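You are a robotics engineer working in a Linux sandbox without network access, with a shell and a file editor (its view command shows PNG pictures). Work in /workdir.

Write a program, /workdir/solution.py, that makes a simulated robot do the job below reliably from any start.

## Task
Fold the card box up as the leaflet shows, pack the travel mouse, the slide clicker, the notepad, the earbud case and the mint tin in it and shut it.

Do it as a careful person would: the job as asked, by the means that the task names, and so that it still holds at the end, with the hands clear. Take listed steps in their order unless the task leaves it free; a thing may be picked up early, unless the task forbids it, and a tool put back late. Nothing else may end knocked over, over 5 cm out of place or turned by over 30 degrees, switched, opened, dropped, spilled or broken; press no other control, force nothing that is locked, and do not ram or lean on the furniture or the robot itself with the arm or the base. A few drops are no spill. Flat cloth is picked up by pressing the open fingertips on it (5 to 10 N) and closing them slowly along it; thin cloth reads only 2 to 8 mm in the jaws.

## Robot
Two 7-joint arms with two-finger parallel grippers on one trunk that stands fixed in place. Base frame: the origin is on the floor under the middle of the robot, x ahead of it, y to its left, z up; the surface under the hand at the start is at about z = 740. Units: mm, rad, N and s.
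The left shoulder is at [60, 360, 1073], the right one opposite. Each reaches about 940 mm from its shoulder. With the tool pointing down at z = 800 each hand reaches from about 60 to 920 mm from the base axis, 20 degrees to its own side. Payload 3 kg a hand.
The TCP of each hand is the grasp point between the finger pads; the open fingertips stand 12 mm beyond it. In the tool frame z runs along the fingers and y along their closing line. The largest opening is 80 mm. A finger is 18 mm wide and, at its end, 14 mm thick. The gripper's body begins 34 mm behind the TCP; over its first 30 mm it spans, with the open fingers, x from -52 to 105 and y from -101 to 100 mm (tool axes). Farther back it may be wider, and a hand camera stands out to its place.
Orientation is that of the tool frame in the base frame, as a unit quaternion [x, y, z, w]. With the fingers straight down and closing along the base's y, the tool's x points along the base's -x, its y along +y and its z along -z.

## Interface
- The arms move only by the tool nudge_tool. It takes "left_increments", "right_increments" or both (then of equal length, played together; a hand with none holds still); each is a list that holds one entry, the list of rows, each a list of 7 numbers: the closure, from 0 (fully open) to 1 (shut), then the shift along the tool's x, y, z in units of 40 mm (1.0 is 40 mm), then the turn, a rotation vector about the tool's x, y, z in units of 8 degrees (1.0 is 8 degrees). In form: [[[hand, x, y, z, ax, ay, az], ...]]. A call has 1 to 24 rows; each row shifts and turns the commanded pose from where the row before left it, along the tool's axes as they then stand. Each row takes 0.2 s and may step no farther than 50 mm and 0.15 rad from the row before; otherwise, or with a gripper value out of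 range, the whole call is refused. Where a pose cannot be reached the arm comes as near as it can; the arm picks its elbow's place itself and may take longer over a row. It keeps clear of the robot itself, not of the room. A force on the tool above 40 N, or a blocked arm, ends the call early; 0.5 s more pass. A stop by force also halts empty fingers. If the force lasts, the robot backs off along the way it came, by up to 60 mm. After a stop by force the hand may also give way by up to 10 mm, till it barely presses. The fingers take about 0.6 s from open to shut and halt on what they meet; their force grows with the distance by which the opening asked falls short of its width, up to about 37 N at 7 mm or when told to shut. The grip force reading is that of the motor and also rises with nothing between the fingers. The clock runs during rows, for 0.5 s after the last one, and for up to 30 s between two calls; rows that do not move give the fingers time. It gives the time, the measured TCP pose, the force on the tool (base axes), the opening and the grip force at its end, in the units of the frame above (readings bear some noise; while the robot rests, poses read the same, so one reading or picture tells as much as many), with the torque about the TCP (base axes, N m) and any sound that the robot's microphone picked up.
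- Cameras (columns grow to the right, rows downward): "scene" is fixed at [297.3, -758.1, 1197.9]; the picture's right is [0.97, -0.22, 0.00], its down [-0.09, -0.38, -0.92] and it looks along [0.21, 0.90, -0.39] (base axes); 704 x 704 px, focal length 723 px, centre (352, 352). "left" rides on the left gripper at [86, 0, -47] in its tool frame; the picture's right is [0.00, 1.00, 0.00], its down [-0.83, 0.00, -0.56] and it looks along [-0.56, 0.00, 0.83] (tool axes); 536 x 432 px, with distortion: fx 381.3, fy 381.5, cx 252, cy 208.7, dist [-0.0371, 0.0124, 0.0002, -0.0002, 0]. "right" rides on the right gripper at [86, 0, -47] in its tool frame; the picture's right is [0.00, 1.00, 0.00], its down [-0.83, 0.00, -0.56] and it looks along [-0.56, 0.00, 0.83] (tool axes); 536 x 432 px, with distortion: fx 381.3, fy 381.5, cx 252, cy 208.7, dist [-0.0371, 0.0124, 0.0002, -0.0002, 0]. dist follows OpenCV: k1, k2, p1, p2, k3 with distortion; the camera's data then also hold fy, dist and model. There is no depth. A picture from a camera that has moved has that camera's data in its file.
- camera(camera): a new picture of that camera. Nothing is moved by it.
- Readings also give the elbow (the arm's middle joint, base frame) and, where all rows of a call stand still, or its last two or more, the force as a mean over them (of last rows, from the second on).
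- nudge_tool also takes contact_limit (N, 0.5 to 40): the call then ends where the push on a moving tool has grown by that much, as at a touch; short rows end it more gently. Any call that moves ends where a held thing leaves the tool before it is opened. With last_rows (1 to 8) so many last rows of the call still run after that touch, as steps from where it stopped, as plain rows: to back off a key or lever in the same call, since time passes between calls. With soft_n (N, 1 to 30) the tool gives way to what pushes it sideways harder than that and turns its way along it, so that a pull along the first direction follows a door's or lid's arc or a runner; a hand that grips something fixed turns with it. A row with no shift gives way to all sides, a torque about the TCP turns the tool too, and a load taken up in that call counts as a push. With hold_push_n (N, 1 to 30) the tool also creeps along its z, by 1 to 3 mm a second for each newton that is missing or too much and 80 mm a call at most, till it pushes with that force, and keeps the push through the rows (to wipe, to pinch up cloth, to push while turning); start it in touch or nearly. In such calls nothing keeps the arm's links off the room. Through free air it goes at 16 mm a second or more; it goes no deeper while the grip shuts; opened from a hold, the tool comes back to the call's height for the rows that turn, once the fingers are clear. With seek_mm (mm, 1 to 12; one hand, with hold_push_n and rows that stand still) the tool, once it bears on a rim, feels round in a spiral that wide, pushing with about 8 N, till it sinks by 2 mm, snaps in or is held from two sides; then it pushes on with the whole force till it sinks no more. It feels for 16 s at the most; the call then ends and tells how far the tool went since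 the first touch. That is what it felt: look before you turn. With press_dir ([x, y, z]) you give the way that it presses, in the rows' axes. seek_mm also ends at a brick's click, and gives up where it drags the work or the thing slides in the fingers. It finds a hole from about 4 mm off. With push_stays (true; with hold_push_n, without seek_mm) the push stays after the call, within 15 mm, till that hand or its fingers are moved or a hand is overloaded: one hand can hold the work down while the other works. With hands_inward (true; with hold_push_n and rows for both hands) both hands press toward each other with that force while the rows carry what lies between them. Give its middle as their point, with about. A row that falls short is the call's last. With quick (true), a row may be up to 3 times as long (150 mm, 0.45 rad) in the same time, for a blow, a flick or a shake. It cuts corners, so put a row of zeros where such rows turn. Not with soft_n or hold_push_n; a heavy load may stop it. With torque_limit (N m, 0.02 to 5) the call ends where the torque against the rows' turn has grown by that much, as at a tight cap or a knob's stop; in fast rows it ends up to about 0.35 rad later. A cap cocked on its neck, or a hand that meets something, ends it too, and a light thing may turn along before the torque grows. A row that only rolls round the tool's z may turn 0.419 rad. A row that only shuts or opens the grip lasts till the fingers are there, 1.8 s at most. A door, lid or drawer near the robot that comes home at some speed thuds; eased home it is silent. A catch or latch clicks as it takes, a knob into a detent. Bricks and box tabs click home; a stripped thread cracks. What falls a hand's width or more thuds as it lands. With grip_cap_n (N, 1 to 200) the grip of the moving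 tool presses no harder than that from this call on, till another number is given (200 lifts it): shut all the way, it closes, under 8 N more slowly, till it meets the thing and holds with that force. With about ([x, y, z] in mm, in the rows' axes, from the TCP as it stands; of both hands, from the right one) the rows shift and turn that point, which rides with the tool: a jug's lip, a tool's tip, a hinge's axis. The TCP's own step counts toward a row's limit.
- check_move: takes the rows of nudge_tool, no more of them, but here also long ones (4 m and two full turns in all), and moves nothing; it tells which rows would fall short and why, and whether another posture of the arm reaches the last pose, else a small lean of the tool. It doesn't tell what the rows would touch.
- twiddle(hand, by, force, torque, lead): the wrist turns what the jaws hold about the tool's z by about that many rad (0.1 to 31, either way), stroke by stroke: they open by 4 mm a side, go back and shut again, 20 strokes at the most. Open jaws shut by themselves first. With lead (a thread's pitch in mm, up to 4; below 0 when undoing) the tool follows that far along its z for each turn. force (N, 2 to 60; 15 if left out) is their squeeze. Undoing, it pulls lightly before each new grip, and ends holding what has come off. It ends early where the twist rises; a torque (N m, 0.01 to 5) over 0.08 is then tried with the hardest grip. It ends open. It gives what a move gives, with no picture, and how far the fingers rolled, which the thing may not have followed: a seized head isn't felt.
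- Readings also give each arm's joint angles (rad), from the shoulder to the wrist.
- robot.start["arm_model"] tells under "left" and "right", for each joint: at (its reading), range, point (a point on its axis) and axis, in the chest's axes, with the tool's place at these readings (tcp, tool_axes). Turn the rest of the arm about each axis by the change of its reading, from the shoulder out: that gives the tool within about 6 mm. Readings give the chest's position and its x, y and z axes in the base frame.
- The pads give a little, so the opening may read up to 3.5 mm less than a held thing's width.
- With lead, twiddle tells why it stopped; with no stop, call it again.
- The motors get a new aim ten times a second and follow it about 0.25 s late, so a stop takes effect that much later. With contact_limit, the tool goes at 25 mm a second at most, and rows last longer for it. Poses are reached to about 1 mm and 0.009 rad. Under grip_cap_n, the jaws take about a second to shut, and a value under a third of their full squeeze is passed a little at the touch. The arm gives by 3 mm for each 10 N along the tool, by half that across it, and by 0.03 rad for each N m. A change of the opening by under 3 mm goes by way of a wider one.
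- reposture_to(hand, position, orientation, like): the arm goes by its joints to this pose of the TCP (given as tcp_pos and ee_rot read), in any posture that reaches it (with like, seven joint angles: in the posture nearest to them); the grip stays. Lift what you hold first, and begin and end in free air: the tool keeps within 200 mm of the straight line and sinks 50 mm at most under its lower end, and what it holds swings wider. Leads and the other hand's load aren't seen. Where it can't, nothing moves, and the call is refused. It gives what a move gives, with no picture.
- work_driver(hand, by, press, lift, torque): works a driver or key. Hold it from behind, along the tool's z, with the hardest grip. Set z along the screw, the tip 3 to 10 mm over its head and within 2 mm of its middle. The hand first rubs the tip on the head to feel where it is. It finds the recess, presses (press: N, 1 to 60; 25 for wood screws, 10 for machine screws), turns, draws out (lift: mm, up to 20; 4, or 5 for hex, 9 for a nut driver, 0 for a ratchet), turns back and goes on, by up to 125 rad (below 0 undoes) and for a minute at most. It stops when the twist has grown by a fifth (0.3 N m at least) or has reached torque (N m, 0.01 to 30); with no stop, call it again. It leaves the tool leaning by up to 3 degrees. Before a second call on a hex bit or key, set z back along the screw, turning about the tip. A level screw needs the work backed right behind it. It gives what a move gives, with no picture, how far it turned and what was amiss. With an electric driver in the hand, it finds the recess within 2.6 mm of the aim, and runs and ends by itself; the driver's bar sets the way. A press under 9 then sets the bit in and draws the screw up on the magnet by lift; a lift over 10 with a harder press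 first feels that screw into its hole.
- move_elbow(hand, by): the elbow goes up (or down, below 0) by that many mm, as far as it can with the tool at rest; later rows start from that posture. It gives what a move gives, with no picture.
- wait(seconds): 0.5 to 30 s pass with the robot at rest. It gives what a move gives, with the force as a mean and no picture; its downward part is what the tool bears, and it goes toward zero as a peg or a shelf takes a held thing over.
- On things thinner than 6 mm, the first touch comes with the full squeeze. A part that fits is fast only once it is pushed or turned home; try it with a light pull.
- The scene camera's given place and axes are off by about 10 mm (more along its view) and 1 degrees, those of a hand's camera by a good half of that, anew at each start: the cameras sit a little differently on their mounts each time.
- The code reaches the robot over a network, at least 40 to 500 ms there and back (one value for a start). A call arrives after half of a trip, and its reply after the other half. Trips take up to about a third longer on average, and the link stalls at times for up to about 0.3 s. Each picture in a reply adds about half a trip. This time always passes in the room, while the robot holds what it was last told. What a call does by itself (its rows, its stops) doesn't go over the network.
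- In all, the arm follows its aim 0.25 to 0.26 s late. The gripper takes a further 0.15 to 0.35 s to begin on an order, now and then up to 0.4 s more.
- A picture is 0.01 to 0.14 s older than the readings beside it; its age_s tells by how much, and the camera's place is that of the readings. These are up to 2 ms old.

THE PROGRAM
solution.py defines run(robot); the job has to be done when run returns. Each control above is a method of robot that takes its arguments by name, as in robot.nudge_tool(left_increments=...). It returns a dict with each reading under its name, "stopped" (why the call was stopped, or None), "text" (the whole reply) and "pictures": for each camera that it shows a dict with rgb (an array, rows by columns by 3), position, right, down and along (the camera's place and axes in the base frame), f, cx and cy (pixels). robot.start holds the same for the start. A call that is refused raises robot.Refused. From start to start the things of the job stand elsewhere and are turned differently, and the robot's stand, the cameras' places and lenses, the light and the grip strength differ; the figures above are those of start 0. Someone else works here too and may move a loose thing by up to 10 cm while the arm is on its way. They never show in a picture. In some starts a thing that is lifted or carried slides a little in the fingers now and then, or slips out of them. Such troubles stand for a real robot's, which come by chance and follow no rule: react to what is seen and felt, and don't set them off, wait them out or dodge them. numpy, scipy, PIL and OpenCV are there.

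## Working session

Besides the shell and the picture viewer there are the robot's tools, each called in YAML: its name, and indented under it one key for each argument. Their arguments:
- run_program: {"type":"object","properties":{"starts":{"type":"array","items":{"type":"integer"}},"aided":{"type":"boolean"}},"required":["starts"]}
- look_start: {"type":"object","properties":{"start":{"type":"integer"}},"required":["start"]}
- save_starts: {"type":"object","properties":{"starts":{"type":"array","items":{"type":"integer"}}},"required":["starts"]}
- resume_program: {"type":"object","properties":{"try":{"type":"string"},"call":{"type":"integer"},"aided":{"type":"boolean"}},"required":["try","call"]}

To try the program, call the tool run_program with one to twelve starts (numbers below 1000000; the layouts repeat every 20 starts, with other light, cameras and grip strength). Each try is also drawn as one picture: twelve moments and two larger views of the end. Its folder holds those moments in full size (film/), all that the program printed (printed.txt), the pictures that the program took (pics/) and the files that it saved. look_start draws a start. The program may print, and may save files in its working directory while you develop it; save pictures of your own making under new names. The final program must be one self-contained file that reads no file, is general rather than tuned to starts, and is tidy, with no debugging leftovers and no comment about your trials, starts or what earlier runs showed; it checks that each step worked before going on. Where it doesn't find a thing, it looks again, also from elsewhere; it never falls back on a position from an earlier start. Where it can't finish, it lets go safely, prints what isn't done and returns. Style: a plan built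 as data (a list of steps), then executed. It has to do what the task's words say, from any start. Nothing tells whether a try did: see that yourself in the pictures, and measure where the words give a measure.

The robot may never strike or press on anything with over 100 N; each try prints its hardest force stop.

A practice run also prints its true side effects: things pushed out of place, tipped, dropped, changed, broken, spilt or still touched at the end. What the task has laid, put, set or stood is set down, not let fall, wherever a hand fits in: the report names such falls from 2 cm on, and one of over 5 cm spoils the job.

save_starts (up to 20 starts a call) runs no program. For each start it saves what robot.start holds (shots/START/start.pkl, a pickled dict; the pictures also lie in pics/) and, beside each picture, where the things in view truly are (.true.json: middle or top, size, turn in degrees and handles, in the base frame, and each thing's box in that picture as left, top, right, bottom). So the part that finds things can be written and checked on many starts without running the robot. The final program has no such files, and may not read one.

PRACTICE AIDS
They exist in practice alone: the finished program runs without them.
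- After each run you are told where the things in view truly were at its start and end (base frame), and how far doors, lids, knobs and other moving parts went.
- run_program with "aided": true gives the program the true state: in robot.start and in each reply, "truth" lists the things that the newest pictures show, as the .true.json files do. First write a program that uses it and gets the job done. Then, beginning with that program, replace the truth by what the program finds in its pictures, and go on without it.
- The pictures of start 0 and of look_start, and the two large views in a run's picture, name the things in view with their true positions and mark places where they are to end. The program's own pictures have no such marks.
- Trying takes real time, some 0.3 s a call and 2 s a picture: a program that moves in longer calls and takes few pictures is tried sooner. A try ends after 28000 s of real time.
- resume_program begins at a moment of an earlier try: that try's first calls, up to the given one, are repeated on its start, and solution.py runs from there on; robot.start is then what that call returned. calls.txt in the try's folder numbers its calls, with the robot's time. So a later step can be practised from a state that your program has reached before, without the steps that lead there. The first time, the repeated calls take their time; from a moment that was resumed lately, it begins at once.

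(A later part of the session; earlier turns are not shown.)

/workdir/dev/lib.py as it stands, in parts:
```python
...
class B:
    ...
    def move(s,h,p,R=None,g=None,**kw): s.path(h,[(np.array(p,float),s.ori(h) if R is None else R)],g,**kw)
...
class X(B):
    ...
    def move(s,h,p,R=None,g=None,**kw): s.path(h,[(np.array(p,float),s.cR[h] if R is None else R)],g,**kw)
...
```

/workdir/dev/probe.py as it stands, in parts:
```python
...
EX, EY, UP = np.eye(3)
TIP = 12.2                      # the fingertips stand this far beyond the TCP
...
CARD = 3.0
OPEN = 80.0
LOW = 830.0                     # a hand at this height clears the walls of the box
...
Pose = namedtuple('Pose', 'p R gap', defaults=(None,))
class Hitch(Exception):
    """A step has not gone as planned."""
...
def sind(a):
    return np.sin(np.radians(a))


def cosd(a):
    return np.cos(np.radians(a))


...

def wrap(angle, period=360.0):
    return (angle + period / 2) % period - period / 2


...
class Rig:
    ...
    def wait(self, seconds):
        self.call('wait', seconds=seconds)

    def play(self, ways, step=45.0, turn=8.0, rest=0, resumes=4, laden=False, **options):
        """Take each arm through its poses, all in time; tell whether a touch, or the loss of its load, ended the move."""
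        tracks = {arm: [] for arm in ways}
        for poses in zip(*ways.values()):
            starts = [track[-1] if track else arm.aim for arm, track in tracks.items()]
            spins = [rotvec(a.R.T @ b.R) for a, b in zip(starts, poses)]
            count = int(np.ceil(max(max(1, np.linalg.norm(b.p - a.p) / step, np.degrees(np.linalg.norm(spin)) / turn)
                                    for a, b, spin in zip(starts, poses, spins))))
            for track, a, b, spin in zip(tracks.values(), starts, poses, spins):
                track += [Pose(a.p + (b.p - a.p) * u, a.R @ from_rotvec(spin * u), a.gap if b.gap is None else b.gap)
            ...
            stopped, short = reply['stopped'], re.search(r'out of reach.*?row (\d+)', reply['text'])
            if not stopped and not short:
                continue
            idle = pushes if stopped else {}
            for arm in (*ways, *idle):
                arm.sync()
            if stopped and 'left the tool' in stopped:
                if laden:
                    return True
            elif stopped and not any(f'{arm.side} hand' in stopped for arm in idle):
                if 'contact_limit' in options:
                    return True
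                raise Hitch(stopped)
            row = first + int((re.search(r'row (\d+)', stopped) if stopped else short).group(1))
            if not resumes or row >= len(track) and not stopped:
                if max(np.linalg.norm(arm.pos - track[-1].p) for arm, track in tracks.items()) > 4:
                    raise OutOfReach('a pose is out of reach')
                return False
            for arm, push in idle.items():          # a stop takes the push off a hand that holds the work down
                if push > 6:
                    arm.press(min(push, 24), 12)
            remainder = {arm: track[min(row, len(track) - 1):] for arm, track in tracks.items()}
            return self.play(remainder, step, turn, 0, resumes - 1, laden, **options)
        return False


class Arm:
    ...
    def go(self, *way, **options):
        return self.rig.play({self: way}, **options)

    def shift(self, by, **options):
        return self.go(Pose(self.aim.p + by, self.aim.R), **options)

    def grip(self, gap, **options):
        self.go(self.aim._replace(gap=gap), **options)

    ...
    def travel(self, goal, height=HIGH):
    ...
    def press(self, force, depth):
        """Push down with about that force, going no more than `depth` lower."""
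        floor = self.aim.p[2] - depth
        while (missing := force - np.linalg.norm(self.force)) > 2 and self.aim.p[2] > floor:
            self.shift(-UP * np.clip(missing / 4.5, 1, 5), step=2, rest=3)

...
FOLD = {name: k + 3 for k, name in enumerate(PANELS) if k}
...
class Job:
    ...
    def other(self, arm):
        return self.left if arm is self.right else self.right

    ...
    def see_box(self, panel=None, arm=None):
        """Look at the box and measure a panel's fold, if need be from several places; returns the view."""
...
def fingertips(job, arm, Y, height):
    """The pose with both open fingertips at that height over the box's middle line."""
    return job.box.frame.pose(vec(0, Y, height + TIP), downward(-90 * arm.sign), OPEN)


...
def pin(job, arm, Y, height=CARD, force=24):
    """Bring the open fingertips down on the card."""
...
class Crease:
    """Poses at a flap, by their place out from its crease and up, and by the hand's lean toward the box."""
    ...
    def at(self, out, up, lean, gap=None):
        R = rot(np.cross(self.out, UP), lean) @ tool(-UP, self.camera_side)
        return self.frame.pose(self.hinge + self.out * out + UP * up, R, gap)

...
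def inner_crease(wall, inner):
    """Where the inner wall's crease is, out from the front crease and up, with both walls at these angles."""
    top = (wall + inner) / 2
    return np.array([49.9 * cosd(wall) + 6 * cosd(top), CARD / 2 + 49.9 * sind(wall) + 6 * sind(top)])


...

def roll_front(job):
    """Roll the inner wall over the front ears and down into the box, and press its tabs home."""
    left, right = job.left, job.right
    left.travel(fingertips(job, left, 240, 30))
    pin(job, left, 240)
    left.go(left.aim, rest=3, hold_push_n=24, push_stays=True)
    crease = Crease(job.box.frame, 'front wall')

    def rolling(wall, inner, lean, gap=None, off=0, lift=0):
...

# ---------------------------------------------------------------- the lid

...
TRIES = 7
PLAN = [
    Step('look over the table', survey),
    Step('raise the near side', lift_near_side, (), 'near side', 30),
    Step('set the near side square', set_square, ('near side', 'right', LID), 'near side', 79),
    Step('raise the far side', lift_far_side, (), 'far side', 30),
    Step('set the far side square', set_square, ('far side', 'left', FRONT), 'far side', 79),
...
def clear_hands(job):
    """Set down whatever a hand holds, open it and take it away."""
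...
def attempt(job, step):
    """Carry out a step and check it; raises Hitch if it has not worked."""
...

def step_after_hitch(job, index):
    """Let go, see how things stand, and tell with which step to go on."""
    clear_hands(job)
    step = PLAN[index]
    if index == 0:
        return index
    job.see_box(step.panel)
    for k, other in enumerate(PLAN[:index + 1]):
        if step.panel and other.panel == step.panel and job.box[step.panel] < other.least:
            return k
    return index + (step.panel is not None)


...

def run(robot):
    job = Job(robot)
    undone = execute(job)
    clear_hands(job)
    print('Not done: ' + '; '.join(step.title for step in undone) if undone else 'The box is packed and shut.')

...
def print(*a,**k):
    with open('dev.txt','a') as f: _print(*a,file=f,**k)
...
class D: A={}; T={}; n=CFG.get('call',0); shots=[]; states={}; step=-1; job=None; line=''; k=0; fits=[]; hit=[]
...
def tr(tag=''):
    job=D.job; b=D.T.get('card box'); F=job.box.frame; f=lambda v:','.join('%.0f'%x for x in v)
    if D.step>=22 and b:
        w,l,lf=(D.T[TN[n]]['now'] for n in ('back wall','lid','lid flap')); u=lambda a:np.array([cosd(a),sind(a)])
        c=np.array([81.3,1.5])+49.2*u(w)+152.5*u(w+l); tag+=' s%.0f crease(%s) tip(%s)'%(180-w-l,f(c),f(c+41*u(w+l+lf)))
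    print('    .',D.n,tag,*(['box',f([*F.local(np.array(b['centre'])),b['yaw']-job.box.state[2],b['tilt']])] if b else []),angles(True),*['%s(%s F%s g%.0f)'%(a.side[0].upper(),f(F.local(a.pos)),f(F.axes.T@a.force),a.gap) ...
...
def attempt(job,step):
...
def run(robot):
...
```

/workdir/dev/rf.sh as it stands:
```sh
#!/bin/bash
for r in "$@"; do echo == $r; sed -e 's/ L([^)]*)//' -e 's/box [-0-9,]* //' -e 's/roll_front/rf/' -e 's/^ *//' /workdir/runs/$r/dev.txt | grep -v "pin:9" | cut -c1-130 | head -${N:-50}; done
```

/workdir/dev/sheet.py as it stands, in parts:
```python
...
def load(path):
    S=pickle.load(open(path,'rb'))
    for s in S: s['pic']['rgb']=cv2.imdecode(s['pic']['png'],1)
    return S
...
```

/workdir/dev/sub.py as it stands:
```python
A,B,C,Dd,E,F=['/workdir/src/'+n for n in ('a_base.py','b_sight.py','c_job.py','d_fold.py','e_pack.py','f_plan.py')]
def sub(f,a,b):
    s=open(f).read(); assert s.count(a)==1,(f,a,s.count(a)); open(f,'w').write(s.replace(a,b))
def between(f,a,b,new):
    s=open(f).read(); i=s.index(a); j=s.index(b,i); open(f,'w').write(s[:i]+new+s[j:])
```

```bash
cd /workdir && python3 - <<'EOF'
exec(open('/workdir/dev/sub.py').read())
between(Dd,'def roll_front(job):','# ---------------------------------------------------------------- the lid','''def turn_down(job, arm):
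    """Bring the front wall upright and the inner wall over the ears and down, till both are between the fingers."""
    crease = Crease(job.box.frame, 'front wall')
    start, bend = job.box['front wall'], job.box['wall top'] + job.box['inner wall']

    def rolling(wall, inner, lean, gap=None, off=0):
        """The inner fingertip on the inner wall's back; with no gap given, the outer one at the front wall."""
        off += CARD / 2 + max(0, 14 * sind(180 + lean - inner))
        touch = inner_crease(wall, inner) + turned((24 if bend > 58 and inner < 160 else 32, -off), inner)
        gap = gap or (2.5 - touch[0]) / cosd(lean)
        return crease.at(*touch + turned((gap / 2, TIP), lean), lean, gap)

    def raising(wall, lean, gap=OPEN, aside=0):
        """The outer fingertip on the front wall's back, and the inner one high over the inner wall."""
        touch = (aside, CARD / 2) + turned((38, -2.5 - max(0, 12 * sind(90 + lean - wall))), wall)
        return crease.at(*touch + turned((-gap / 2, TIP), lean), lean, gap)

    if bend < 72:
        way = [rolling(*pose) for pose in ((50, 95, -10, 62, 14), (50, 102, -10, 62), (61, 115, -15, 62), (72, 135, -20, 62),
                                           (82, 155, -25, 62), (85, 168, -25, 62))]
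    else:                                       # an inner wall that is bent so far would not draw the front wall up
        way = [raising(*pose) for pose in ((start, -20, OPEN, 12), (start, -20), (72, -28), (90, -35), (90, -35, 56))]
    arm.travel(way[0]._replace(p=way[0].p + UP * 45), LOW)
    arm.go(way[0], step=15)
    arm.go(*way[1:], step=10, rest=1)
    for inner, lean in ((180, -25), (200, -22), (220, -15), (238, -8), (254, 0)):
        arm.go(rolling(90, inner, lean), step=5, rest=2, jams=inner > 180)
    arm.go(rolling(90, 270, 0)._replace(gap=0), step=5, rest=3, jams=1)
    for _ in range(4):
        if arm.gap > 11:
            job.rig.wait(2)
    if not 6 < arm.gap < 12:
        raise Hitch('the inner wall has not turned down')


def roll_front(job):
    """Roll the inner wall into the box, and press its tabs home with the palm."""
    left, right = job.left, job.right
    left.travel(fingertips(job, left, 240, 30))
    pin(job, left, 240)
    left.go(left.aim, rest=3, hold_push_n=24, push_stays=True)
    turn_down(job, right)
    job.rig.sounds.clear()
    for gap in (7.5, 6, 4):                     # a squeeze lines the tabs up with their slots, but its friction holds them back
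        right.grip(4 * CARD, rest=1)
        right.grip(gap, rest=2)
        for _ in range(4):                      # the creases give way slowly under a steady push
            clicked = any('click' in sound for sound in job.rig.sounds)
            right.press(35, 34)
            job.rig.wait(6)
            if clicked:
                break
        right.shift(UP * 12, step=4)
        if any('click' in sound for sound in job.rig.sounds):
            break
    right.grip(36)
    right.shift(UP * 70)
    left.shift(UP * 45)
    for name in ('front wall', 'wall top', 'inner wall', 'near side', 'far side', 'near front ear', 'far front ear'):
        job.box[name] = 90


''')
sub(A,'''def wrap(angle''','''def turned(point, angle):
    """A point of a plane, turned about its origin."""
    return np.array([[cosd(angle), -sind(angle)], [sind(angle), cosd(angle)]]) @ point


def wrap(angle''')
sub(A,'''rest=0, resumes=4, laden=False, **options):
        """Take each arm through its poses, all in time; tell whether a touch, or the loss of its load, ended the move."""''',
'''rest=0, resumes=4, jams=0, laden=False, **options):
        """Take each arm through its poses, all in time; tell whether a touch, or the loss of its load, ended the move.

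        The move goes on after as many stops by force on a moving hand as `jams` allows.
        """''')
sub(A,'''                    return True
                raise Hitch(stopped)
''','''                    return True
                if not jams:
                    raise Hitch(stopped)
                jams -= 1
''')
sub(A,"return self.play(remainder, step, turn, 0, resumes - 1, laden, **options)","return self.play(remainder, step, turn, 0, resumes - 1, jams, laden, **options)")
sub(Dd,"jams=inner > 180","jams=1")
between(F,'def step_after_hitch(job, index):','def run(robot):','''def review(job, index):
    """Let go after a hitch, see how things stand, and tell which of the steps up to this one are not done."""
    clear_hands(job)
    step = PLAN[index]
    if index > 0:
        try:
            job.see_box(step.panel)
        except Hitch:                   # the front may have sprung open
            job.see_box('front wall')
            job.see_box(step.panel)
    return [k for k, other in enumerate(PLAN[:index + 1])
            if (job.box[other.panel] < other.least and other.panel in (step.panel, 'front wall') if other.panel else k == index)]


def execute(job, first=0):
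    """Work through the plan; returns the steps that are not done."""
    undone, hitches, failed = list(range(first, len(PLAN))), [0] * len(PLAN), False
    while undone and hitches[index := undone[0]] < TRIES:
        try:
            if failed:
                undone[:1], failed = review(job, index), False
            else:
                job.hitches = hitches[index]
                attempt(job, PLAN[index])
                undone.pop(0)
        except Exception as hitch:
            print(f'{PLAN[index].title}: {hitch}')
            hitches[index] += 1
            failed = True
    return [PLAN[index] for index in undone]


''')
sub(F,'''    return [k for k, other in enumerate(PLAN[:index + 1])
            if (job.box[other.panel] < other.least and other.panel in (step.panel, 'front wall') if other.panel else k == index)]
''','''    seen = {step.panel, 'front wall'} - {None}
    fallen = [k for k, other in enumerate(PLAN[:index + 1]) if other.panel in seen and job.box[other.panel] < other.least]
    return fallen if step.panel else [*fallen, index]
''')
EOF
grep -n "grip_cap_n" src/*.py | cut -c1-120
python3 - <<'EOF'
import pickle,glob,numpy as np,re
src=''.join(open(f).read() for f in sorted(glob.glob('/workdir/src/*.py'))); g={}; exec(src,g); FOLD=g['FOLD']
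out=[]
for d in sorted(glob.glob('/workdir/runs/0[89]*/states.pkl')):
    st=pickle.load(open(d,'rb'))
    if 10 in st and 9 in st:
        s=st[10]['job']['box'][2]['state']; out.append('%.0f/%.0f/%.0f'%(s[FOLD['front wall']],s[FOLD['wall top']]+s[FOLD['inner wall']],sum(st[10]['T']['card box '+n]['now'] for n in('wall top','inner wall'))))
print(out)
EOF
```

```text
src/d_fold.py:56:    arm.grip(0, grip_cap_n=20 if name == 'front wall' else 200)
src/d_fold.py:62:    arm.grip(gap, grip_cap_n=200)
src/d_fold.py:155:        arm.grip(0, grip_cap_n=200)
src/d_fold.py:250:        arm.grip(0, grip_cap_n=200)
src/d_fold.py:387:    job.right.grip(70, grip_cap_n=200)
src/e_pack.py:139:    arm.grip(0, grip_cap_n=20)
src/e_pack.py:195:    arm.grip(gap, rest=1, grip_cap_n=200)
src/e_pack.py:250:    arm.grip(0, grip_cap_n=20)
src/f_plan.py:47:                arm.grip(min(arm.gap + (8 if arm.gap > 20 else 30), OPEN), rest=1, grip_cap_n=200)
['51/41/44', '54/41/47', '51/42/44', '51/42/45', '51/40/44', '53/40/43', '52/40/44', '52/41/44', '52/35/39', '52/39/41', '52/42/45', '45/44/48', '53/38/43', '52/41/44', '51/42/43', '52/40/44', '51/44/47', '52/42/46', '52/42/45', '53/37/42', '52/42/44', '52/39/44', '51/42/45', '52/42/46', '52/40/44', '51/43/46', '50/44/48', '46/47/48', '52/41/45', '53/40/45', '52/41/44', '51/42/45', '52/39/43', '49/45/49', '51/41/44', '48/46/47', '53/42/46', '52/41/44', '51/40/42', '52/42/46', '53/39/44', '52/42/44', '51/44/47', '52/42/47', '50/44/48', '51/40/44', '44/47/48', '53/42/45', '52/42/46', '53/41/46', '52/42/45', '51/42/45', '53/37/41', '51/43/49', '52/42/45', '52/41/43', '52/40/44', '52/41/45', '51/43/46', '51/42/41', '52/42/47', '51/42/44', '53/41/46', '52/42/46']
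```

```bash
cd /workdir && sed -i 's/        right.shift(UP \* 12, step=4)\n        if any/X/' src/d_fold.py && python3 - <<'EOF'
exec(open('/workdir/dev/sub.py').read())
sub(Dd,"        right.shift(UP * 12, step=4)\n        if any","        right.shift(UP * 10, step=4)\n        if any")
EOF
cat > dev/x.py <<'EOF'

def extra(job):
    left,right=job.left,job.right; D.step=10; D.A={}
    b=D.T['card box']
    for a in (left,right): a.aim=Pose(a.pos,a.ori,a.gap)
    job.box.state[:3]=*b['centre'][:2],b['yaw']; tr('start')
    print(review(job,10), job.box['wall top'], job.box['inner wall']); attempt(job,PLAN[10])
EOF
python3 dev/build.py from=092_start128:10 last=10 trace=10 retry=0 extra=dev/x.py
```

```text
resume 092_start128 call 224 t 524.0
```

resume_program:
  try: "091_start128"
  call: 233
  aided: true

```text
start 128: the program ran to its end; ended at 609 s after 33 calls; force stops 2, the hardest at 40 N; side effects: desk box roll is still touched; desk box inner is still touched; desk box lid is still touched; picture: runs/103_start128/film.png
truly, at the start (base frame, mm): card box middle [492.0, 181.0, 741.0], turned -15.0 degrees; travel mouse middle [500.0, -95.0, 754.0], turned 150.0 degrees; card box inside top [493.0, 183.0, 743.0], turned -15.0 degrees; slide clicker middle [500.0, -222.0, 749.0], turned 95.0 degrees; notepad middle [641.0, -249.0, 750.0], turned -172.0 degrees; earbud case middle [691.0, -174.0, 751.0], turned 160.0 degrees; mint tin middle [647.0, -69.0, 749.0], turned 6.0 degrees; green bag roll middle [645.0, -325.0, 822.0], turned -90.0 degrees; black bag roll middle [550.0, -325.0, 822.0], turned -90.0 degrees; blue bag roll middle [455.0, -325.0, 822.0], turned -90.0 degrees; rod middle [550.0, -413.0, 760.0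], turned -90.0 degrees; rod middle [550.0, -453.0, 760.0], turned -90.0 degrees; rod rest middle [550.0, -455.0, 751.0], turned 0.0 degrees; box leaflet middle [809.0, 270.0, 873.0], turned -93.0 degrees; rod middle [550.0, -493.0, 760.0], turned -90.0 degrees; card box right side middle [609.0, 151.0, 741.0], turned to 0.0 degrees (shut 90.0, open 0.0)
truly, at the end (base frame, mm): card box middle [471.0, 132.0, 742.0], turned 0.0 degrees; travel mouse middle [435.0, -131.0, 754.0], turned 147.0 degrees; card box inside top [471.0, 134.0, 743.0], turned 0.0 degrees; slide clicker middle [500.0, -222.0, 749.0], turned 95.0 degrees; mint tin middle [647.0, -69.0, 749.0], turned 6.0 degrees; card box inner wall middle [471.0, 45.0, 789.0], turned to 107.2 degrees (shut 90.0, open 0.0); card box lid middle [473.0, 339.0, 741.0], turned to 1.0 degrees (shut 90.0, open 0.0); card box wall top middle [471.0, 22.0, 785.0], turned to 14.5 degrees (shut 90.0, open 0.0); card box front wall middle [471.0, 37.0, 762.0], turned to 55.9 degrees (shut 90.0, open 0.0); card box left front ear middle [404.0, 53.0, 765.0], turned to 88.3 degrees (shut 90.0, open 0.0); card box right front ear middle [538.0, 52.0, 765.0], turned to 88.3 degrees (shut 90.0, open 0.0); card box lid flap middle [474.0, 436.0, 742.0], turned to 0.6 degrees (shut 90.0, open 0.0); card box left lid wing middle [362.0, 343.0, 742.0], turned to 0.6 degrees (shut 90.0, open 0.0); card box right lid wing middle [584.0, 342.0, 742.0], turned to 1.3 degrees (shut 90.0, open 0.0); card box back wall middle [472.0, 238.0, 742.0], turned to -1.4 degrees (shut 90.0, open 0.0); card box left side middle [375.0, 133.0, 767.0], turned to 91.1 degrees (shut 90.0, open 0.0)
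truly, parts that move: card box right side turns from 90 (shut) to 0 (open) degrees: 0 at the start, 0 to 86.4 on the way, 85.5 at the end; card box inner wall turns from 90 (shut) to 0 (open) degrees: 118.5 at the start, 68.2 to 122.3 on the way, 107.2 at the end; card box wall top turns from 90 (shut) to 0 (open) degrees: 30 at the start, 12.4 to 30 on the way, 14.5 at the end; card box front wall turns from 90 (shut) to 0 (open) degrees: 89.6 at the start, 51.2 to 90 on the way, 55.9 at the end; card box lid turns from 90 (shut) to 0 (open) degrees: 0.4 at the start, 0 to 1.9 on the way, 1 at the end; card box lid flap turns from 90 (shut) to 0 (open) degrees: 0.6 at the start, 0.6 to 0.6 on the way, 0.6 at the end; card box left front ear turns from 90 (shut) to 0 (open) degrees: 89.6 at the start, 84.2 to 93.5 on the way, 88.3 at the end; card box right lid wing turns from 90 (shut) to 0 (open) degrees: 1.3 at the start, 1.3 to 1.3 on the way, 1.3 at the end
 step 10 hitches [10]
```

```bash
cd /workdir; N=45 dev/rf.sh $(ls runs | tail -1); cp dev/final_091.py solution.py
```

```text
== 103_start128
. 224 start FW90 wt30 iw118 ns86 nfe90 nbe85 fs86 ffe86 fbe85 R(1,-73,41 F0,1,0 g22)
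. 226 clear_hands:1894 FW52 wt14 iw71 nfe86 R(1,-76,90 F-0,0,0 g22)
. 227 clear_hands:1894 iw68 R(1,-76,90 F-1,-0,-1 g22)
see#0  0.77 0.91 0.77 0.92 0.95 0.72 moved [0 2 0] FW=52 (51) | 
[10] 18.110119335873954 97.87010564556475
10 roll the inner wall in call 233 t=560 box [468 115   0]
. 234 rf:1307 
. 240 rf:1309 
. 241 turn_down:1291  R(-0,-88,96 F-0,1,0 g80)
. 242 turn_down:1292  R(-2,-89,53 F-0,-0,0 g80)
. 243 turn_down:1293 FW85 nfe89 ffe89 R(-0,-69,67 F-0,-3,0 g56)
! 244 turn_down:1295 row 3 (left hand): the force on the tool passed its limit at 40 
. 244 turn_down:1295 FW55 wt12 iw102 l2 nfe84 ffe86 R(-1,-68,63 F-2,2,-0 g46)
. 245 turn_down:1295  R(0,-71,62 F0,1,-1 g46)
. 246 turn_down:1295  R(0,-71,62 F0,1,1 g46)
. 247 turn_down:1295  R(0,-71,62 F-0,0,-1 g46)
. 248 turn_down:1295 iw107 ns89 nfe87 ffe88 R(0,-70,56 F-1,5,-1 g45)
. 249 turn_down:1295 FW57 l0 R(0,-70,51 F-2,5,8 g45)
. 250 turn_down:1295 nfe91 ffe92 R(1,-69,50 F-5,6,18 g46)
. 251 turn_down:1295 nfe94 ffe94 R(1,-68,48 F-6,9,24 g47)
. 252 turn_down:1295 wt14 bw-2 ns90 nfe91 ffe91 R(1,-69,46 F-4,11,24 g47)
. 253 turn_down:1296 l2 nfe88 ffe88 R(2,-70,46 F-4,19,25 g47)
HITCH 257 [('rf', 1310), ('turn_down', 1301)]
. 257   R(2,-71,45 F-3,15,24 g47)
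the inner wall has not turned down
end t=609 real 71 table 740.1 FW56 wt14 iw107 ns91 nfe88 nbe85 fs86 ffe88 fbe84
```

```bash
cd /workdir && sed -n '/^10 roll/,/\. 246/p' runs/103_start128/dev.txt | cut -c1-170; echo; sed -n '/^10 roll/,/\. 241/p' runs/093_start128/dev.txt | grep -v pin: | cut -c1-170
```

```text
10 roll the inner wall in call 233 t=560 box [468 115   0]
    . 234 roll_front:1307 box -0,1,2,0,0  L(2,238,43 F0,0,1 g80)
    . 235 pin:989 box -0,1,2,0,0  L(-1,240,18 F0,-1,-0 g80)
    . 236 pin:990 box -0,1,1,0,0  L(-1,241,15 F-4,-0,17 g80)
    . 237 pin:991 box -0,1,1,0,0  L(-1,241,15 F-5,-2,18 g80)
    . 238 pin:991 box -0,1,1,0,0  L(-1,241,15 F-5,-3,21 g80)
    . 239 pin:991 box -0,1,1,0,0  L(-1,241,15 F-5,-3,24 g80)
    . 240 roll_front:1309 box -0,1,1,0,0  L(-1,241,15 F-6,-2,24 g80)
    . 241 turn_down:1291 box -0,1,2,0,0  L(-1,241,15 F-7,-4,24 g80) R(-0,-88,96 F-0,1,0 g80)
    . 242 turn_down:1292 box -0,1,2,0,0  L(-1,241,15 F-5,-2,26 g80) R(-2,-89,53 F-0,-0,0 g80)
    . 243 turn_down:1293 box 1,1,2,0,1 FW85 nfe89 ffe89 L(-0,241,15 F-6,-1,24 g80) R(-0,-69,67 F-0,-3,0 g56)
   ! 244 turn_down:1295 row 3 (left hand): the force on the tool passed its limit at 40 
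    . 244 turn_down:1295 box 1,20,7,-1,3 FW55 wt12 iw102 l2 nfe84 ffe86 L(-0,243,15 F0,1,0 g80) R(-1,-68,63 F-2,2,-0 g46)
    . 245 turn_down:1295 box 2,19,6,-1,2  L(1,241,15 F-3,1,17 g80) R(0,-71,62 F0,1,-1 g46)
    . 246 turn_down:1295 box 2,19,6,-1,2  L(1,241,15 F-4,1,19 g80) R(0,-71,62 F0,1,1 g46)

10 roll the inner wall in call 224 t=513 box [468 112   0]
    . 225 roll_front:1262 box -0,0,2,0,0  L(3,240,43 F0,-0,1 g80)
    . 231 roll_front:1264 box -0,1,2,0,0  L(-0,241,15 F-5,0,24 g80)
    . 233 roll_front:1277 box -0,1,2,0,0  L(0,241,15 F-5,2,24 g80) R(3,-173,87 F0,0,0 g62)
    . 234 roll_front:1279 box -0,1,1,0,0 FW90 wt20 iw52 nfe91 ffe90 L(0,241,15 F-5,1,23 g80) R(3,-84,65 F1,-1,2 g62)
    . 235 roll_front:1282 box -0,1,1,0,0 wt24 iw62 L(0,241,15 F-4,1,24 g80) R(2,-69,62 F-0,-2,2 g43)
    . 236 roll_front:1282 box -0,1,1,0,0 FW88 wt28 iw80 L(0,241,15 F-5,0,24 g80) R(1,-69,52 F0,-0,3 g41)
    . 237 roll_front:1282 box -0,1,1,0,0 wt25 iw103 L(0,241,15 F-4,1,24 g80) R(1,-70,44 F1,-2,3 g34)
   ! 238 roll_front:1282 row 4 (right hand): the held thing left the tool; the commanded 
    . 238 roll_front:1282 box -0,1,2,0,0 wt29 iw114 L(0,241,15 F-4,2,23 g80) R(1,-72,42 F1,-0,0 g24)
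    . 239 roll_front:1282 box -0,1,2,0,0 FW90 wt25 iw120 L(0,241,15 F-3,0,23 g80) R(0,-71,38 F1,2,5 g27)
    . 240 roll_front:1282 box -0,0,2,0,0 wt32 iw124 L(0,240,15 F-3,-1,24 g80) R(0,-72,36 F2,5,2 g20)
    . 241 roll_front:1283 box -0,0,2,0,0 wt50 L(0,240,15 F-3,-1,22 g80) R(-0,-77,33 F2,0,5 g11)
```

```bash
cd /workdir && python3 - <<'EOF'
exec(open('/workdir/dev/sub.py').read())
sub(Dd,"""(72, -28), (90, -35), (90, -35, 56))]""","""(72, -28), (90, -35), (90, -35, 60))]""")
sub(Dd,"""    arm.go(*way[1:], step=10, rest=1)
""","""    arm.go(*way[1:], step=10, rest=1)
    if bend >= 72:
        for p in ((90,-35,52),(90,-35,45),(90,-30,43)): arm.go(raising(*p), step=5, rest=3)
""")
EOF
python3 dev/build.py from=092_start128:10 last=10 trace=10 retry=0 extra=dev/x.py
```

```text
resume 092_start128 call 224 t 524.0
```

resume_program:
  try: "091_start128"
  call: 233
  aided: true

```text
start 128: the program ran to its end; ended at 610 s after 32 calls; force stops 1, the hardest at 40 N; side effects: desk box front is still touched; desk box lid is still touched; desk box inner is still touched; picture: runs/104_start128/film.png
truly, at the start (base frame, mm): card box middle [492.0, 181.0, 741.0], turned -15.0 degrees; travel mouse middle [500.0, -95.0, 754.0], turned 150.0 degrees; card box inside top [493.0, 183.0, 743.0], turned -15.0 degrees; slide clicker middle [500.0, -222.0, 749.0], turned 95.0 degrees; notepad middle [641.0, -249.0, 750.0], turned -172.0 degrees; earbud case middle [691.0, -174.0, 751.0], turned 160.0 degrees; mint tin middle [647.0, -69.0, 749.0], turned 6.0 degrees; green bag roll middle [645.0, -325.0, 822.0], turned -90.0 degrees; black bag roll middle [550.0, -325.0, 822.0], turned -90.0 degrees; blue bag roll middle [455.0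, -325.0, 822.0], turned -90.0 degrees; rod middle [550.0, -413.0, 760.0], turned -90.0 degrees; rod middle [550.0, -453.0, 760.0], turned -90.0 degrees; rod rest middle [550.0, -455.0, 751.0], turned 0.0 degrees; box leaflet middle [809.0, 270.0, 873.0], turned -93.0 degrees; rod middle [550.0, -493.0, 760.0], turned -90.0 degrees; card box right side middle [609.0, 151.0, 741.0], turned to 0.0 degrees (shut 90.0, open 0.0)
truly, at the end (base frame, mm): card box middle [469.0, 118.0, 741.0], turned 0.0 degrees; travel mouse middle [435.0, -131.0, 754.0], turned 147.0 degrees; card box inside top [469.0, 120.0, 743.0], turned 0.0 degrees; slide clicker middle [500.0, -222.0, 749.0], turned 95.0 degrees; mint tin middle [647.0, -69.0, 749.0], turned 6.0 degrees; card box front wall middle [469.0, 28.0, 765.0], turned to 69.2 degrees (shut 90.0, open 0.0); card box inner wall middle [469.0, 41.0, 794.0], turned to 106.2 degrees (shut 90.0, open 0.0); card box wall top middle [469.0, 18.0, 791.0], turned to 3.8 degrees (shut 90.0, open 0.0); card box lid middle [469.0, 325.0, 741.0], turned to 0.0 degrees (shut 90.0, open 0.0); card box lid flap middle [469.0, 422.0, 742.0], turned to 0.6 degrees (shut 90.0, open 0.0); card box right front ear middle [539.0, 38.0, 768.0], turned to 86.7 degrees (shut 90.0, open 0.0); card box left front ear middle [400.0, 38.0, 768.0], turned to 86.5 degrees (shut 90.0, open 0.0); card box right lid wing middle [580.0, 328.0, 742.0], turned to 1.3 degrees (shut 90.0, open 0.0); card box left lid wing middle [358.0, 328.0, 742.0], turned to 0.5 degrees (shut 90.0, open 0.0); card box right side middle [568.0, 118.0, 766.0], turned to 85.3 degrees (shut 90.0, open 0.0); card box left side middle [371.0, 118.0, 766.0], turned to 85.0 degrees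 (shut 90.0, open 0.0)
truly, parts that move: card box right side turns from 90 (shut) to 0 (open) degrees: 0 at the start, 0 to 86.4 on the way, 85.3 at the end; card box inner wall turns from 90 (shut) to 0 (open) degrees: 118.5 at the start, 55.7 to 122.3 on the way, 106.2 at the end; card box wall top turns from 90 (shut) to 0 (open) degrees: 30 at the start, 1.6 to 30 on the way, 3.8 at the end; card box front wall turns from 90 (shut) to 0 (open) degrees: 89.6 at the start, 51.1 to 90 on the way, 69.2 at the end; card box lid turns from 90 (shut) to 0 (open) degrees: 0.4 at the start, 0 to 0.4 on the way, 0 at the end; card box lid flap turns from 90 (shut) to 0 (open) degrees: 0.6 at the start, 0.6 to 0.6 on the way, 0.6 at the end; card box left front ear turns from 90 (shut) to 0 (open) degrees: 89.6 at the start, 85.7 to 89.6 on the way, 86.5 at the end; card box right lid wing turns from 90 (shut) to 0 (open) degrees: 1.3 at the start, 1.3 to 1.3 on the way, 1.3 at the end
 step 10 hitches [10]
```

```bash
cd /workdir; sed -n '/\. 243/,$p' runs/$(ls runs | tail -1)/dev.txt | sed -e 's/^ *//' -e 's/turn_down/td/' -e 's/roll_front/rf/' | cut -c1-130 | head -40; cp dev/final_091.py solution.py
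```

```text
. 243 td:1295 box -0,1,3,0,1  L(-0,241,15 F-5,-1,24 g80) R(1,-67,67 F-1,-2,-0 g53)
. 244 td:1295 box -0,1,3,0,1  L(-0,241,15 F-4,-1,24 g80) R(1,-71,65 F1,-2,-0 g45)
. 245 td:1295 box -0,1,2,0,1 iw70 L(-0,241,15 F-4,-1,23 g80) R(0,-70,64 F0,-3,0 g44)
. 246 td:1297 box -0,1,2,0,0 iw74 L(-0,241,15 F-5,-2,24 g80) R(0,-68,62 F-1,-2,0 g44)
! 247 td:1297 row 5 (right hand): the held thing left the tool; the commanded 
. 247 td:1297 box 1,2,2,0,0 FW82 wt10 iw57 L(0,242,15 F-3,1,24 g80) R(1,-71,51 F-1,-5,1 g40)
. 248 td:1297 box 1,2,2,0,0 FW84 L(0,242,15 F-3,0,23 g80) R(1,-69,49 F2,-4,0 g41)
. 249 td:1297 box 1,3,1,0,0 FW79 iw69 L(0,243,15 F-2,3,22 g80) R(1,-71,44 F-1,-7,6 g36)
. 250 td:1297 box 1,3,1,0,0 FW77 wt2 iw89 nfe88 ffe88 L(0,243,15 F-3,3,22 g80) R(1,-74,41 F-1,-9,10 g32)
. 251 td:1297 box 1,3,1,0,0 iw98 L(0,243,15 F-2,3,23 g80) R(1,-75,38 F-2,-9,11 g30)
. 252 td:1298 box 1,3,1,0,0 FW69 wt4 iw106 L(0,243,15 F-3,3,23 g80) R(1,-81,34 F-0,-10,8 g27)
HITCH 256 [('rf', 1312), ('td', 1303)]
. 256  box 1,3,1,0,0  L(0,243,15 F-2,2,23 g80) R(1,-81,34 F0,-11,6 g28)
the inner wall has not turned down
end t=610 real 66 table 740.1 FW69 wt4 iw106 ns85 nfe87 nbe85 fs85 ffe87 fbe84
```

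```bash
cd /workdir && ls dev runs | tail -60 && wc -l src/*.py && diff <(cat dev/src_091/d_fold.py) src/d_fold.py
```

```text
086_start103
086_start104
086_start105
086_start106
086_start107
086_start108
086_start109
086_start110
086_start111
087_start112
087_start113
087_start114
087_start115
087_start116
087_start117
087_start118
087_start119
088_start45
088_start47
088_start50
088_start57
088_start58
088_start60
088_start62
088_start72
089_start50
089_start58
089_start60
089_start65
089_start67
089_start69
090_start50
091_start120
091_start121
091_start122
091_start123
091_start124
091_start125
091_start126
091_start127
091_start128
091_start129
091_start130
091_start131
092_start108
092_start109
092_start124
092_start128
093_start128
094_start124
095_start128
096_start124
097_start124
098_start124
099_start124
100_start124
101_start124
102_start124
103_start128
104_start128
  299 src/a_base.py
  467 src/b_sight.py
  200 src/c_job.py
  505 src/d_fold.py
  374 src/e_pack.py
  103 src/f_plan.py
 1948 total
303,308c303,304
< def roll_front(job):
<     """Roll the inner wall over the front ears and down into the box, and press its tabs home."""
<     left, right = job.left, job.right
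<     left.travel(fingertips(job, left, 240, 30))
<     pin(job, left, 240)
<     left.go(left.aim, rest=3, hold_push_n=24, push_stays=True)
---
> def turn_down(job, arm):
>     """Bring the front wall upright and the inner wall over the ears and down, till both are between the fingers."""
309a306
>     start, bend = job.box['front wall'], job.box['wall top'] + job.box['inner wall']
311c308
<     def rolling(wall, inner, lean, gap=None, off=0, lift=0):
---
>     def rolling(wall, inner, lean, gap=None, off=0):
314,315c311
<         reach = 24 if job.hitches and inner < 160 else 32          # a wall that is bent already hangs lower
<         touch = inner_crease(wall, inner) + np.array([[cosd(inner), sind(inner)], [sind(inner), -cosd(inner)]]) @ (reach, off)
---
>         touch = inner_crease(wall, inner) + turned((24 if bend > 58 and inner < 160 else 32, -off), inner)
317,318c313,318
<         out, up = touch + np.array([[cosd(lean), -sind(lean)], [sind(lean), cosd(lean)]]) @ (gap / 2, TIP)
<         return crease.at(out, up + lift, lean, gap)
---
>         return crease.at(*touch + turned((gap / 2, TIP), lean), lean, gap)
> 
>     def raising(wall, lean, gap=OPEN, aside=0):
>         """The outer fingertip on the front wall's back, and the inner one high over the inner wall."""
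>         touch = (aside, CARD / 2) + turned((38, -2.5 - max(0, 12 * sind(90 + lean - wall))), wall)
>         return crease.at(*touch + turned((-gap / 2, TIP), lean), lean, gap)
320,324c320,329
<     right.travel(rolling(50, 95, -10, 62, 14, 45), LOW)
<     right.go(rolling(50, 95, -10, 62, 14), step=15)
<     narrow = 44 if job.hitches else 62          # a bent inner wall does not draw the front wall up: the outer finger has to
<     right.go(*(rolling(*pose) for pose in ((50, 102, -10, 62), (61, 115, -15, 62), (72, 135, -20, 62), (82, 155, -25, narrow),
<                                            (85, 168, -25, narrow))), step=10, rest=1)
---
>     if bend < 72:
>         way = [rolling(*pose) for pose in ((50, 95, -10, 62, 14), (50, 102, -10, 62), (61, 115, -15, 62), (72, 135, -20, 62),
>                                            (82, 155, -25, 62), (85, 168, -25, 62))]
>     else:                                       # an inner wall that is bent so far would not draw the front wall up
>         way = [raising(*pose) for pose in ((start, -20, OPEN, 12), (start, -20), (72, -28), (90, -35), (90, -35, 60))]
>     arm.travel(way[0]._replace(p=way[0].p + UP * 45), LOW)
>     arm.go(way[0], step=15)
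>     arm.go(*way[1:], step=10, rest=1)
>     if bend >= 72:
>         for p in ((90,-35,52),(90,-35,45),(90,-30,43)): arm.go(raising(*p), step=5, rest=3)
326,327c331,332
<         right.go(rolling(90, inner, lean), step=5, rest=2)
<     right.go(rolling(90, 270, 0)._replace(gap=0), step=5, rest=3)
---
>         arm.go(rolling(90, inner, lean), step=5, rest=2, jams=1)
>     arm.go(rolling(90, 270, 0)._replace(gap=0), step=5, rest=3, jams=1)
329c334
<         if right.gap > 11:
---
>         if arm.gap > 11:
331c336
<     if not 6 < right.gap < 12:
---
>     if not 6 < arm.gap < 12:
333c338,346
<     right.grip(0, rest=1, grip_cap_n=10)
---
> 
> 
> def roll_front(job):
>     """Roll the inner wall into the box, and press its tabs home with the palm."""
>     left, right = job.left, job.right
>     left.travel(fingertips(job, left, 240, 30))
>     pin(job, left, 240)
>     left.go(left.aim, rest=3, hold_push_n=24, push_stays=True)
>     turn_down(job, right)
335,339c348,358
<     for _ in range(12):                         # the creases give way slowly under a steady push
<         clicked = any('click' in sound for sound in job.rig.sounds)
<         right.press(35, 34)
<         job.rig.wait(6)
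<         if clicked:
---
>     for gap in (7.5, 6, 4):                     # a squeeze lines the tabs up with their slots, but its friction holds them back
>         right.grip(4 * CARD, rest=1)
>         right.grip(gap, rest=2)
>         for _ in range(4):                      # the creases give way slowly under a steady push
>             clicked = any('click' in sound for sound in job.rig.sounds)
>             right.press(35, 34)
>             job.rig.wait(6)
>             if clicked:
>                 break
>         right.shift(UP * 10, step=4)
>         if any('click' in sound for sound in job.rig.sounds):
341,342c360
<     right.shift(UP * 8, step=4)
<     right.grip(36, grip_cap_n=200)
---
>     right.grip(36)
```

```bash
cd /workdir && for f in a_base b_sight c_job e_pack f_plan; do echo "=== $f"; diff dev/src_091/$f.py src/$f.py; done; cat dev/x.py
```

```text
=== a_base
54a55,59
> def turned(point, angle):
>     """A point of a plane, turned about its origin."""
>     return np.array([[cosd(angle), -sind(angle)], [sind(angle), cosd(angle)]]) @ point
> 
> 
146,147c151,155
<     def play(self, ways, step=45.0, turn=8.0, rest=0, resumes=4, laden=False, **options):
<         """Take each arm through its poses, all in time; tell whether a touch, or the loss of its load, ended the move."""
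---
>     def play(self, ways, step=45.0, turn=8.0, rest=0, resumes=4, jams=0, laden=False, **options):
>         """Take each arm through its poses, all in time; tell whether a touch, or the loss of its load, ended the move.
> 
>         The move goes on after as many stops by force on a moving hand as `jams` allows.
>         """
178c186,188
<                 raise Hitch(stopped)
---
>                 if not jams:
>                     raise Hitch(stopped)
>                 jams -= 1
188c198
<             return self.play(remainder, step, turn, 0, resumes - 1, laden, **options)
---
>             return self.play(remainder, step, turn, 0, resumes - 1, jams, laden, **options)
=== b_sight
=== c_job
=== e_pack
=== f_plan
66,67c66,67
< def step_after_hitch(job, index):
<     """Let go, see how things stand, and tell with which step to go on."""
---
> def review(job, index):
>     """Let go after a hitch, see how things stand, and tell which of the steps up to this one are not done."""
70,76c70,78
<     if index == 0:
<         return index
<     job.see_box(step.panel)
<     for k, other in enumerate(PLAN[:index + 1]):
<         if step.panel and other.panel == step.panel and job.box[step.panel] < other.least:
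<             return k
<     return index + (step.panel is not None)
---
>     if index > 0:
>         try:
>             job.see_box(step.panel)
>         except Hitch:                   # the front may have sprung open
>             job.see_box('front wall')
>             job.see_box(step.panel)
>     seen = {step.panel, 'front wall'} - {None}
>     fallen = [k for k, other in enumerate(PLAN[:index + 1]) if other.panel in seen and job.box[other.panel] < other.least]
>     return fallen if step.panel else [*fallen, index]
79c81
< def execute(job, index=0):
---
> def execute(job, first=0):
81,82c83,84
<     hitches, failed = [0] * len(PLAN), False
<     while index < len(PLAN) and hitches[index] < TRIES:
---
>     undone, hitches, failed = list(range(first, len(PLAN))), [0] * len(PLAN), False
>     while undone and hitches[index := undone[0]] < TRIES:
85c87
<                 index, failed = step_after_hitch(job, index), False
---
>                 undone[:1], failed = review(job, index), False
89c91
<                 index += 1
---
>                 undone.pop(0)
94c96
<     return PLAN[index:]
---
>     return [PLAN[index] for index in undone]

def extra(job):
    left,right=job.left,job.right; D.step=10; D.A={}
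    b=D.T['card box']
    for a in (left,right): a.aim=Pose(a.pos,a.ori,a.gap)
    job.box.state[:3]=*b['centre'][:2],b['yaw']; tr('start')
    print(review(job,10), job.box['wall top'], job.box['inner wall']); attempt(job,PLAN[10])
```

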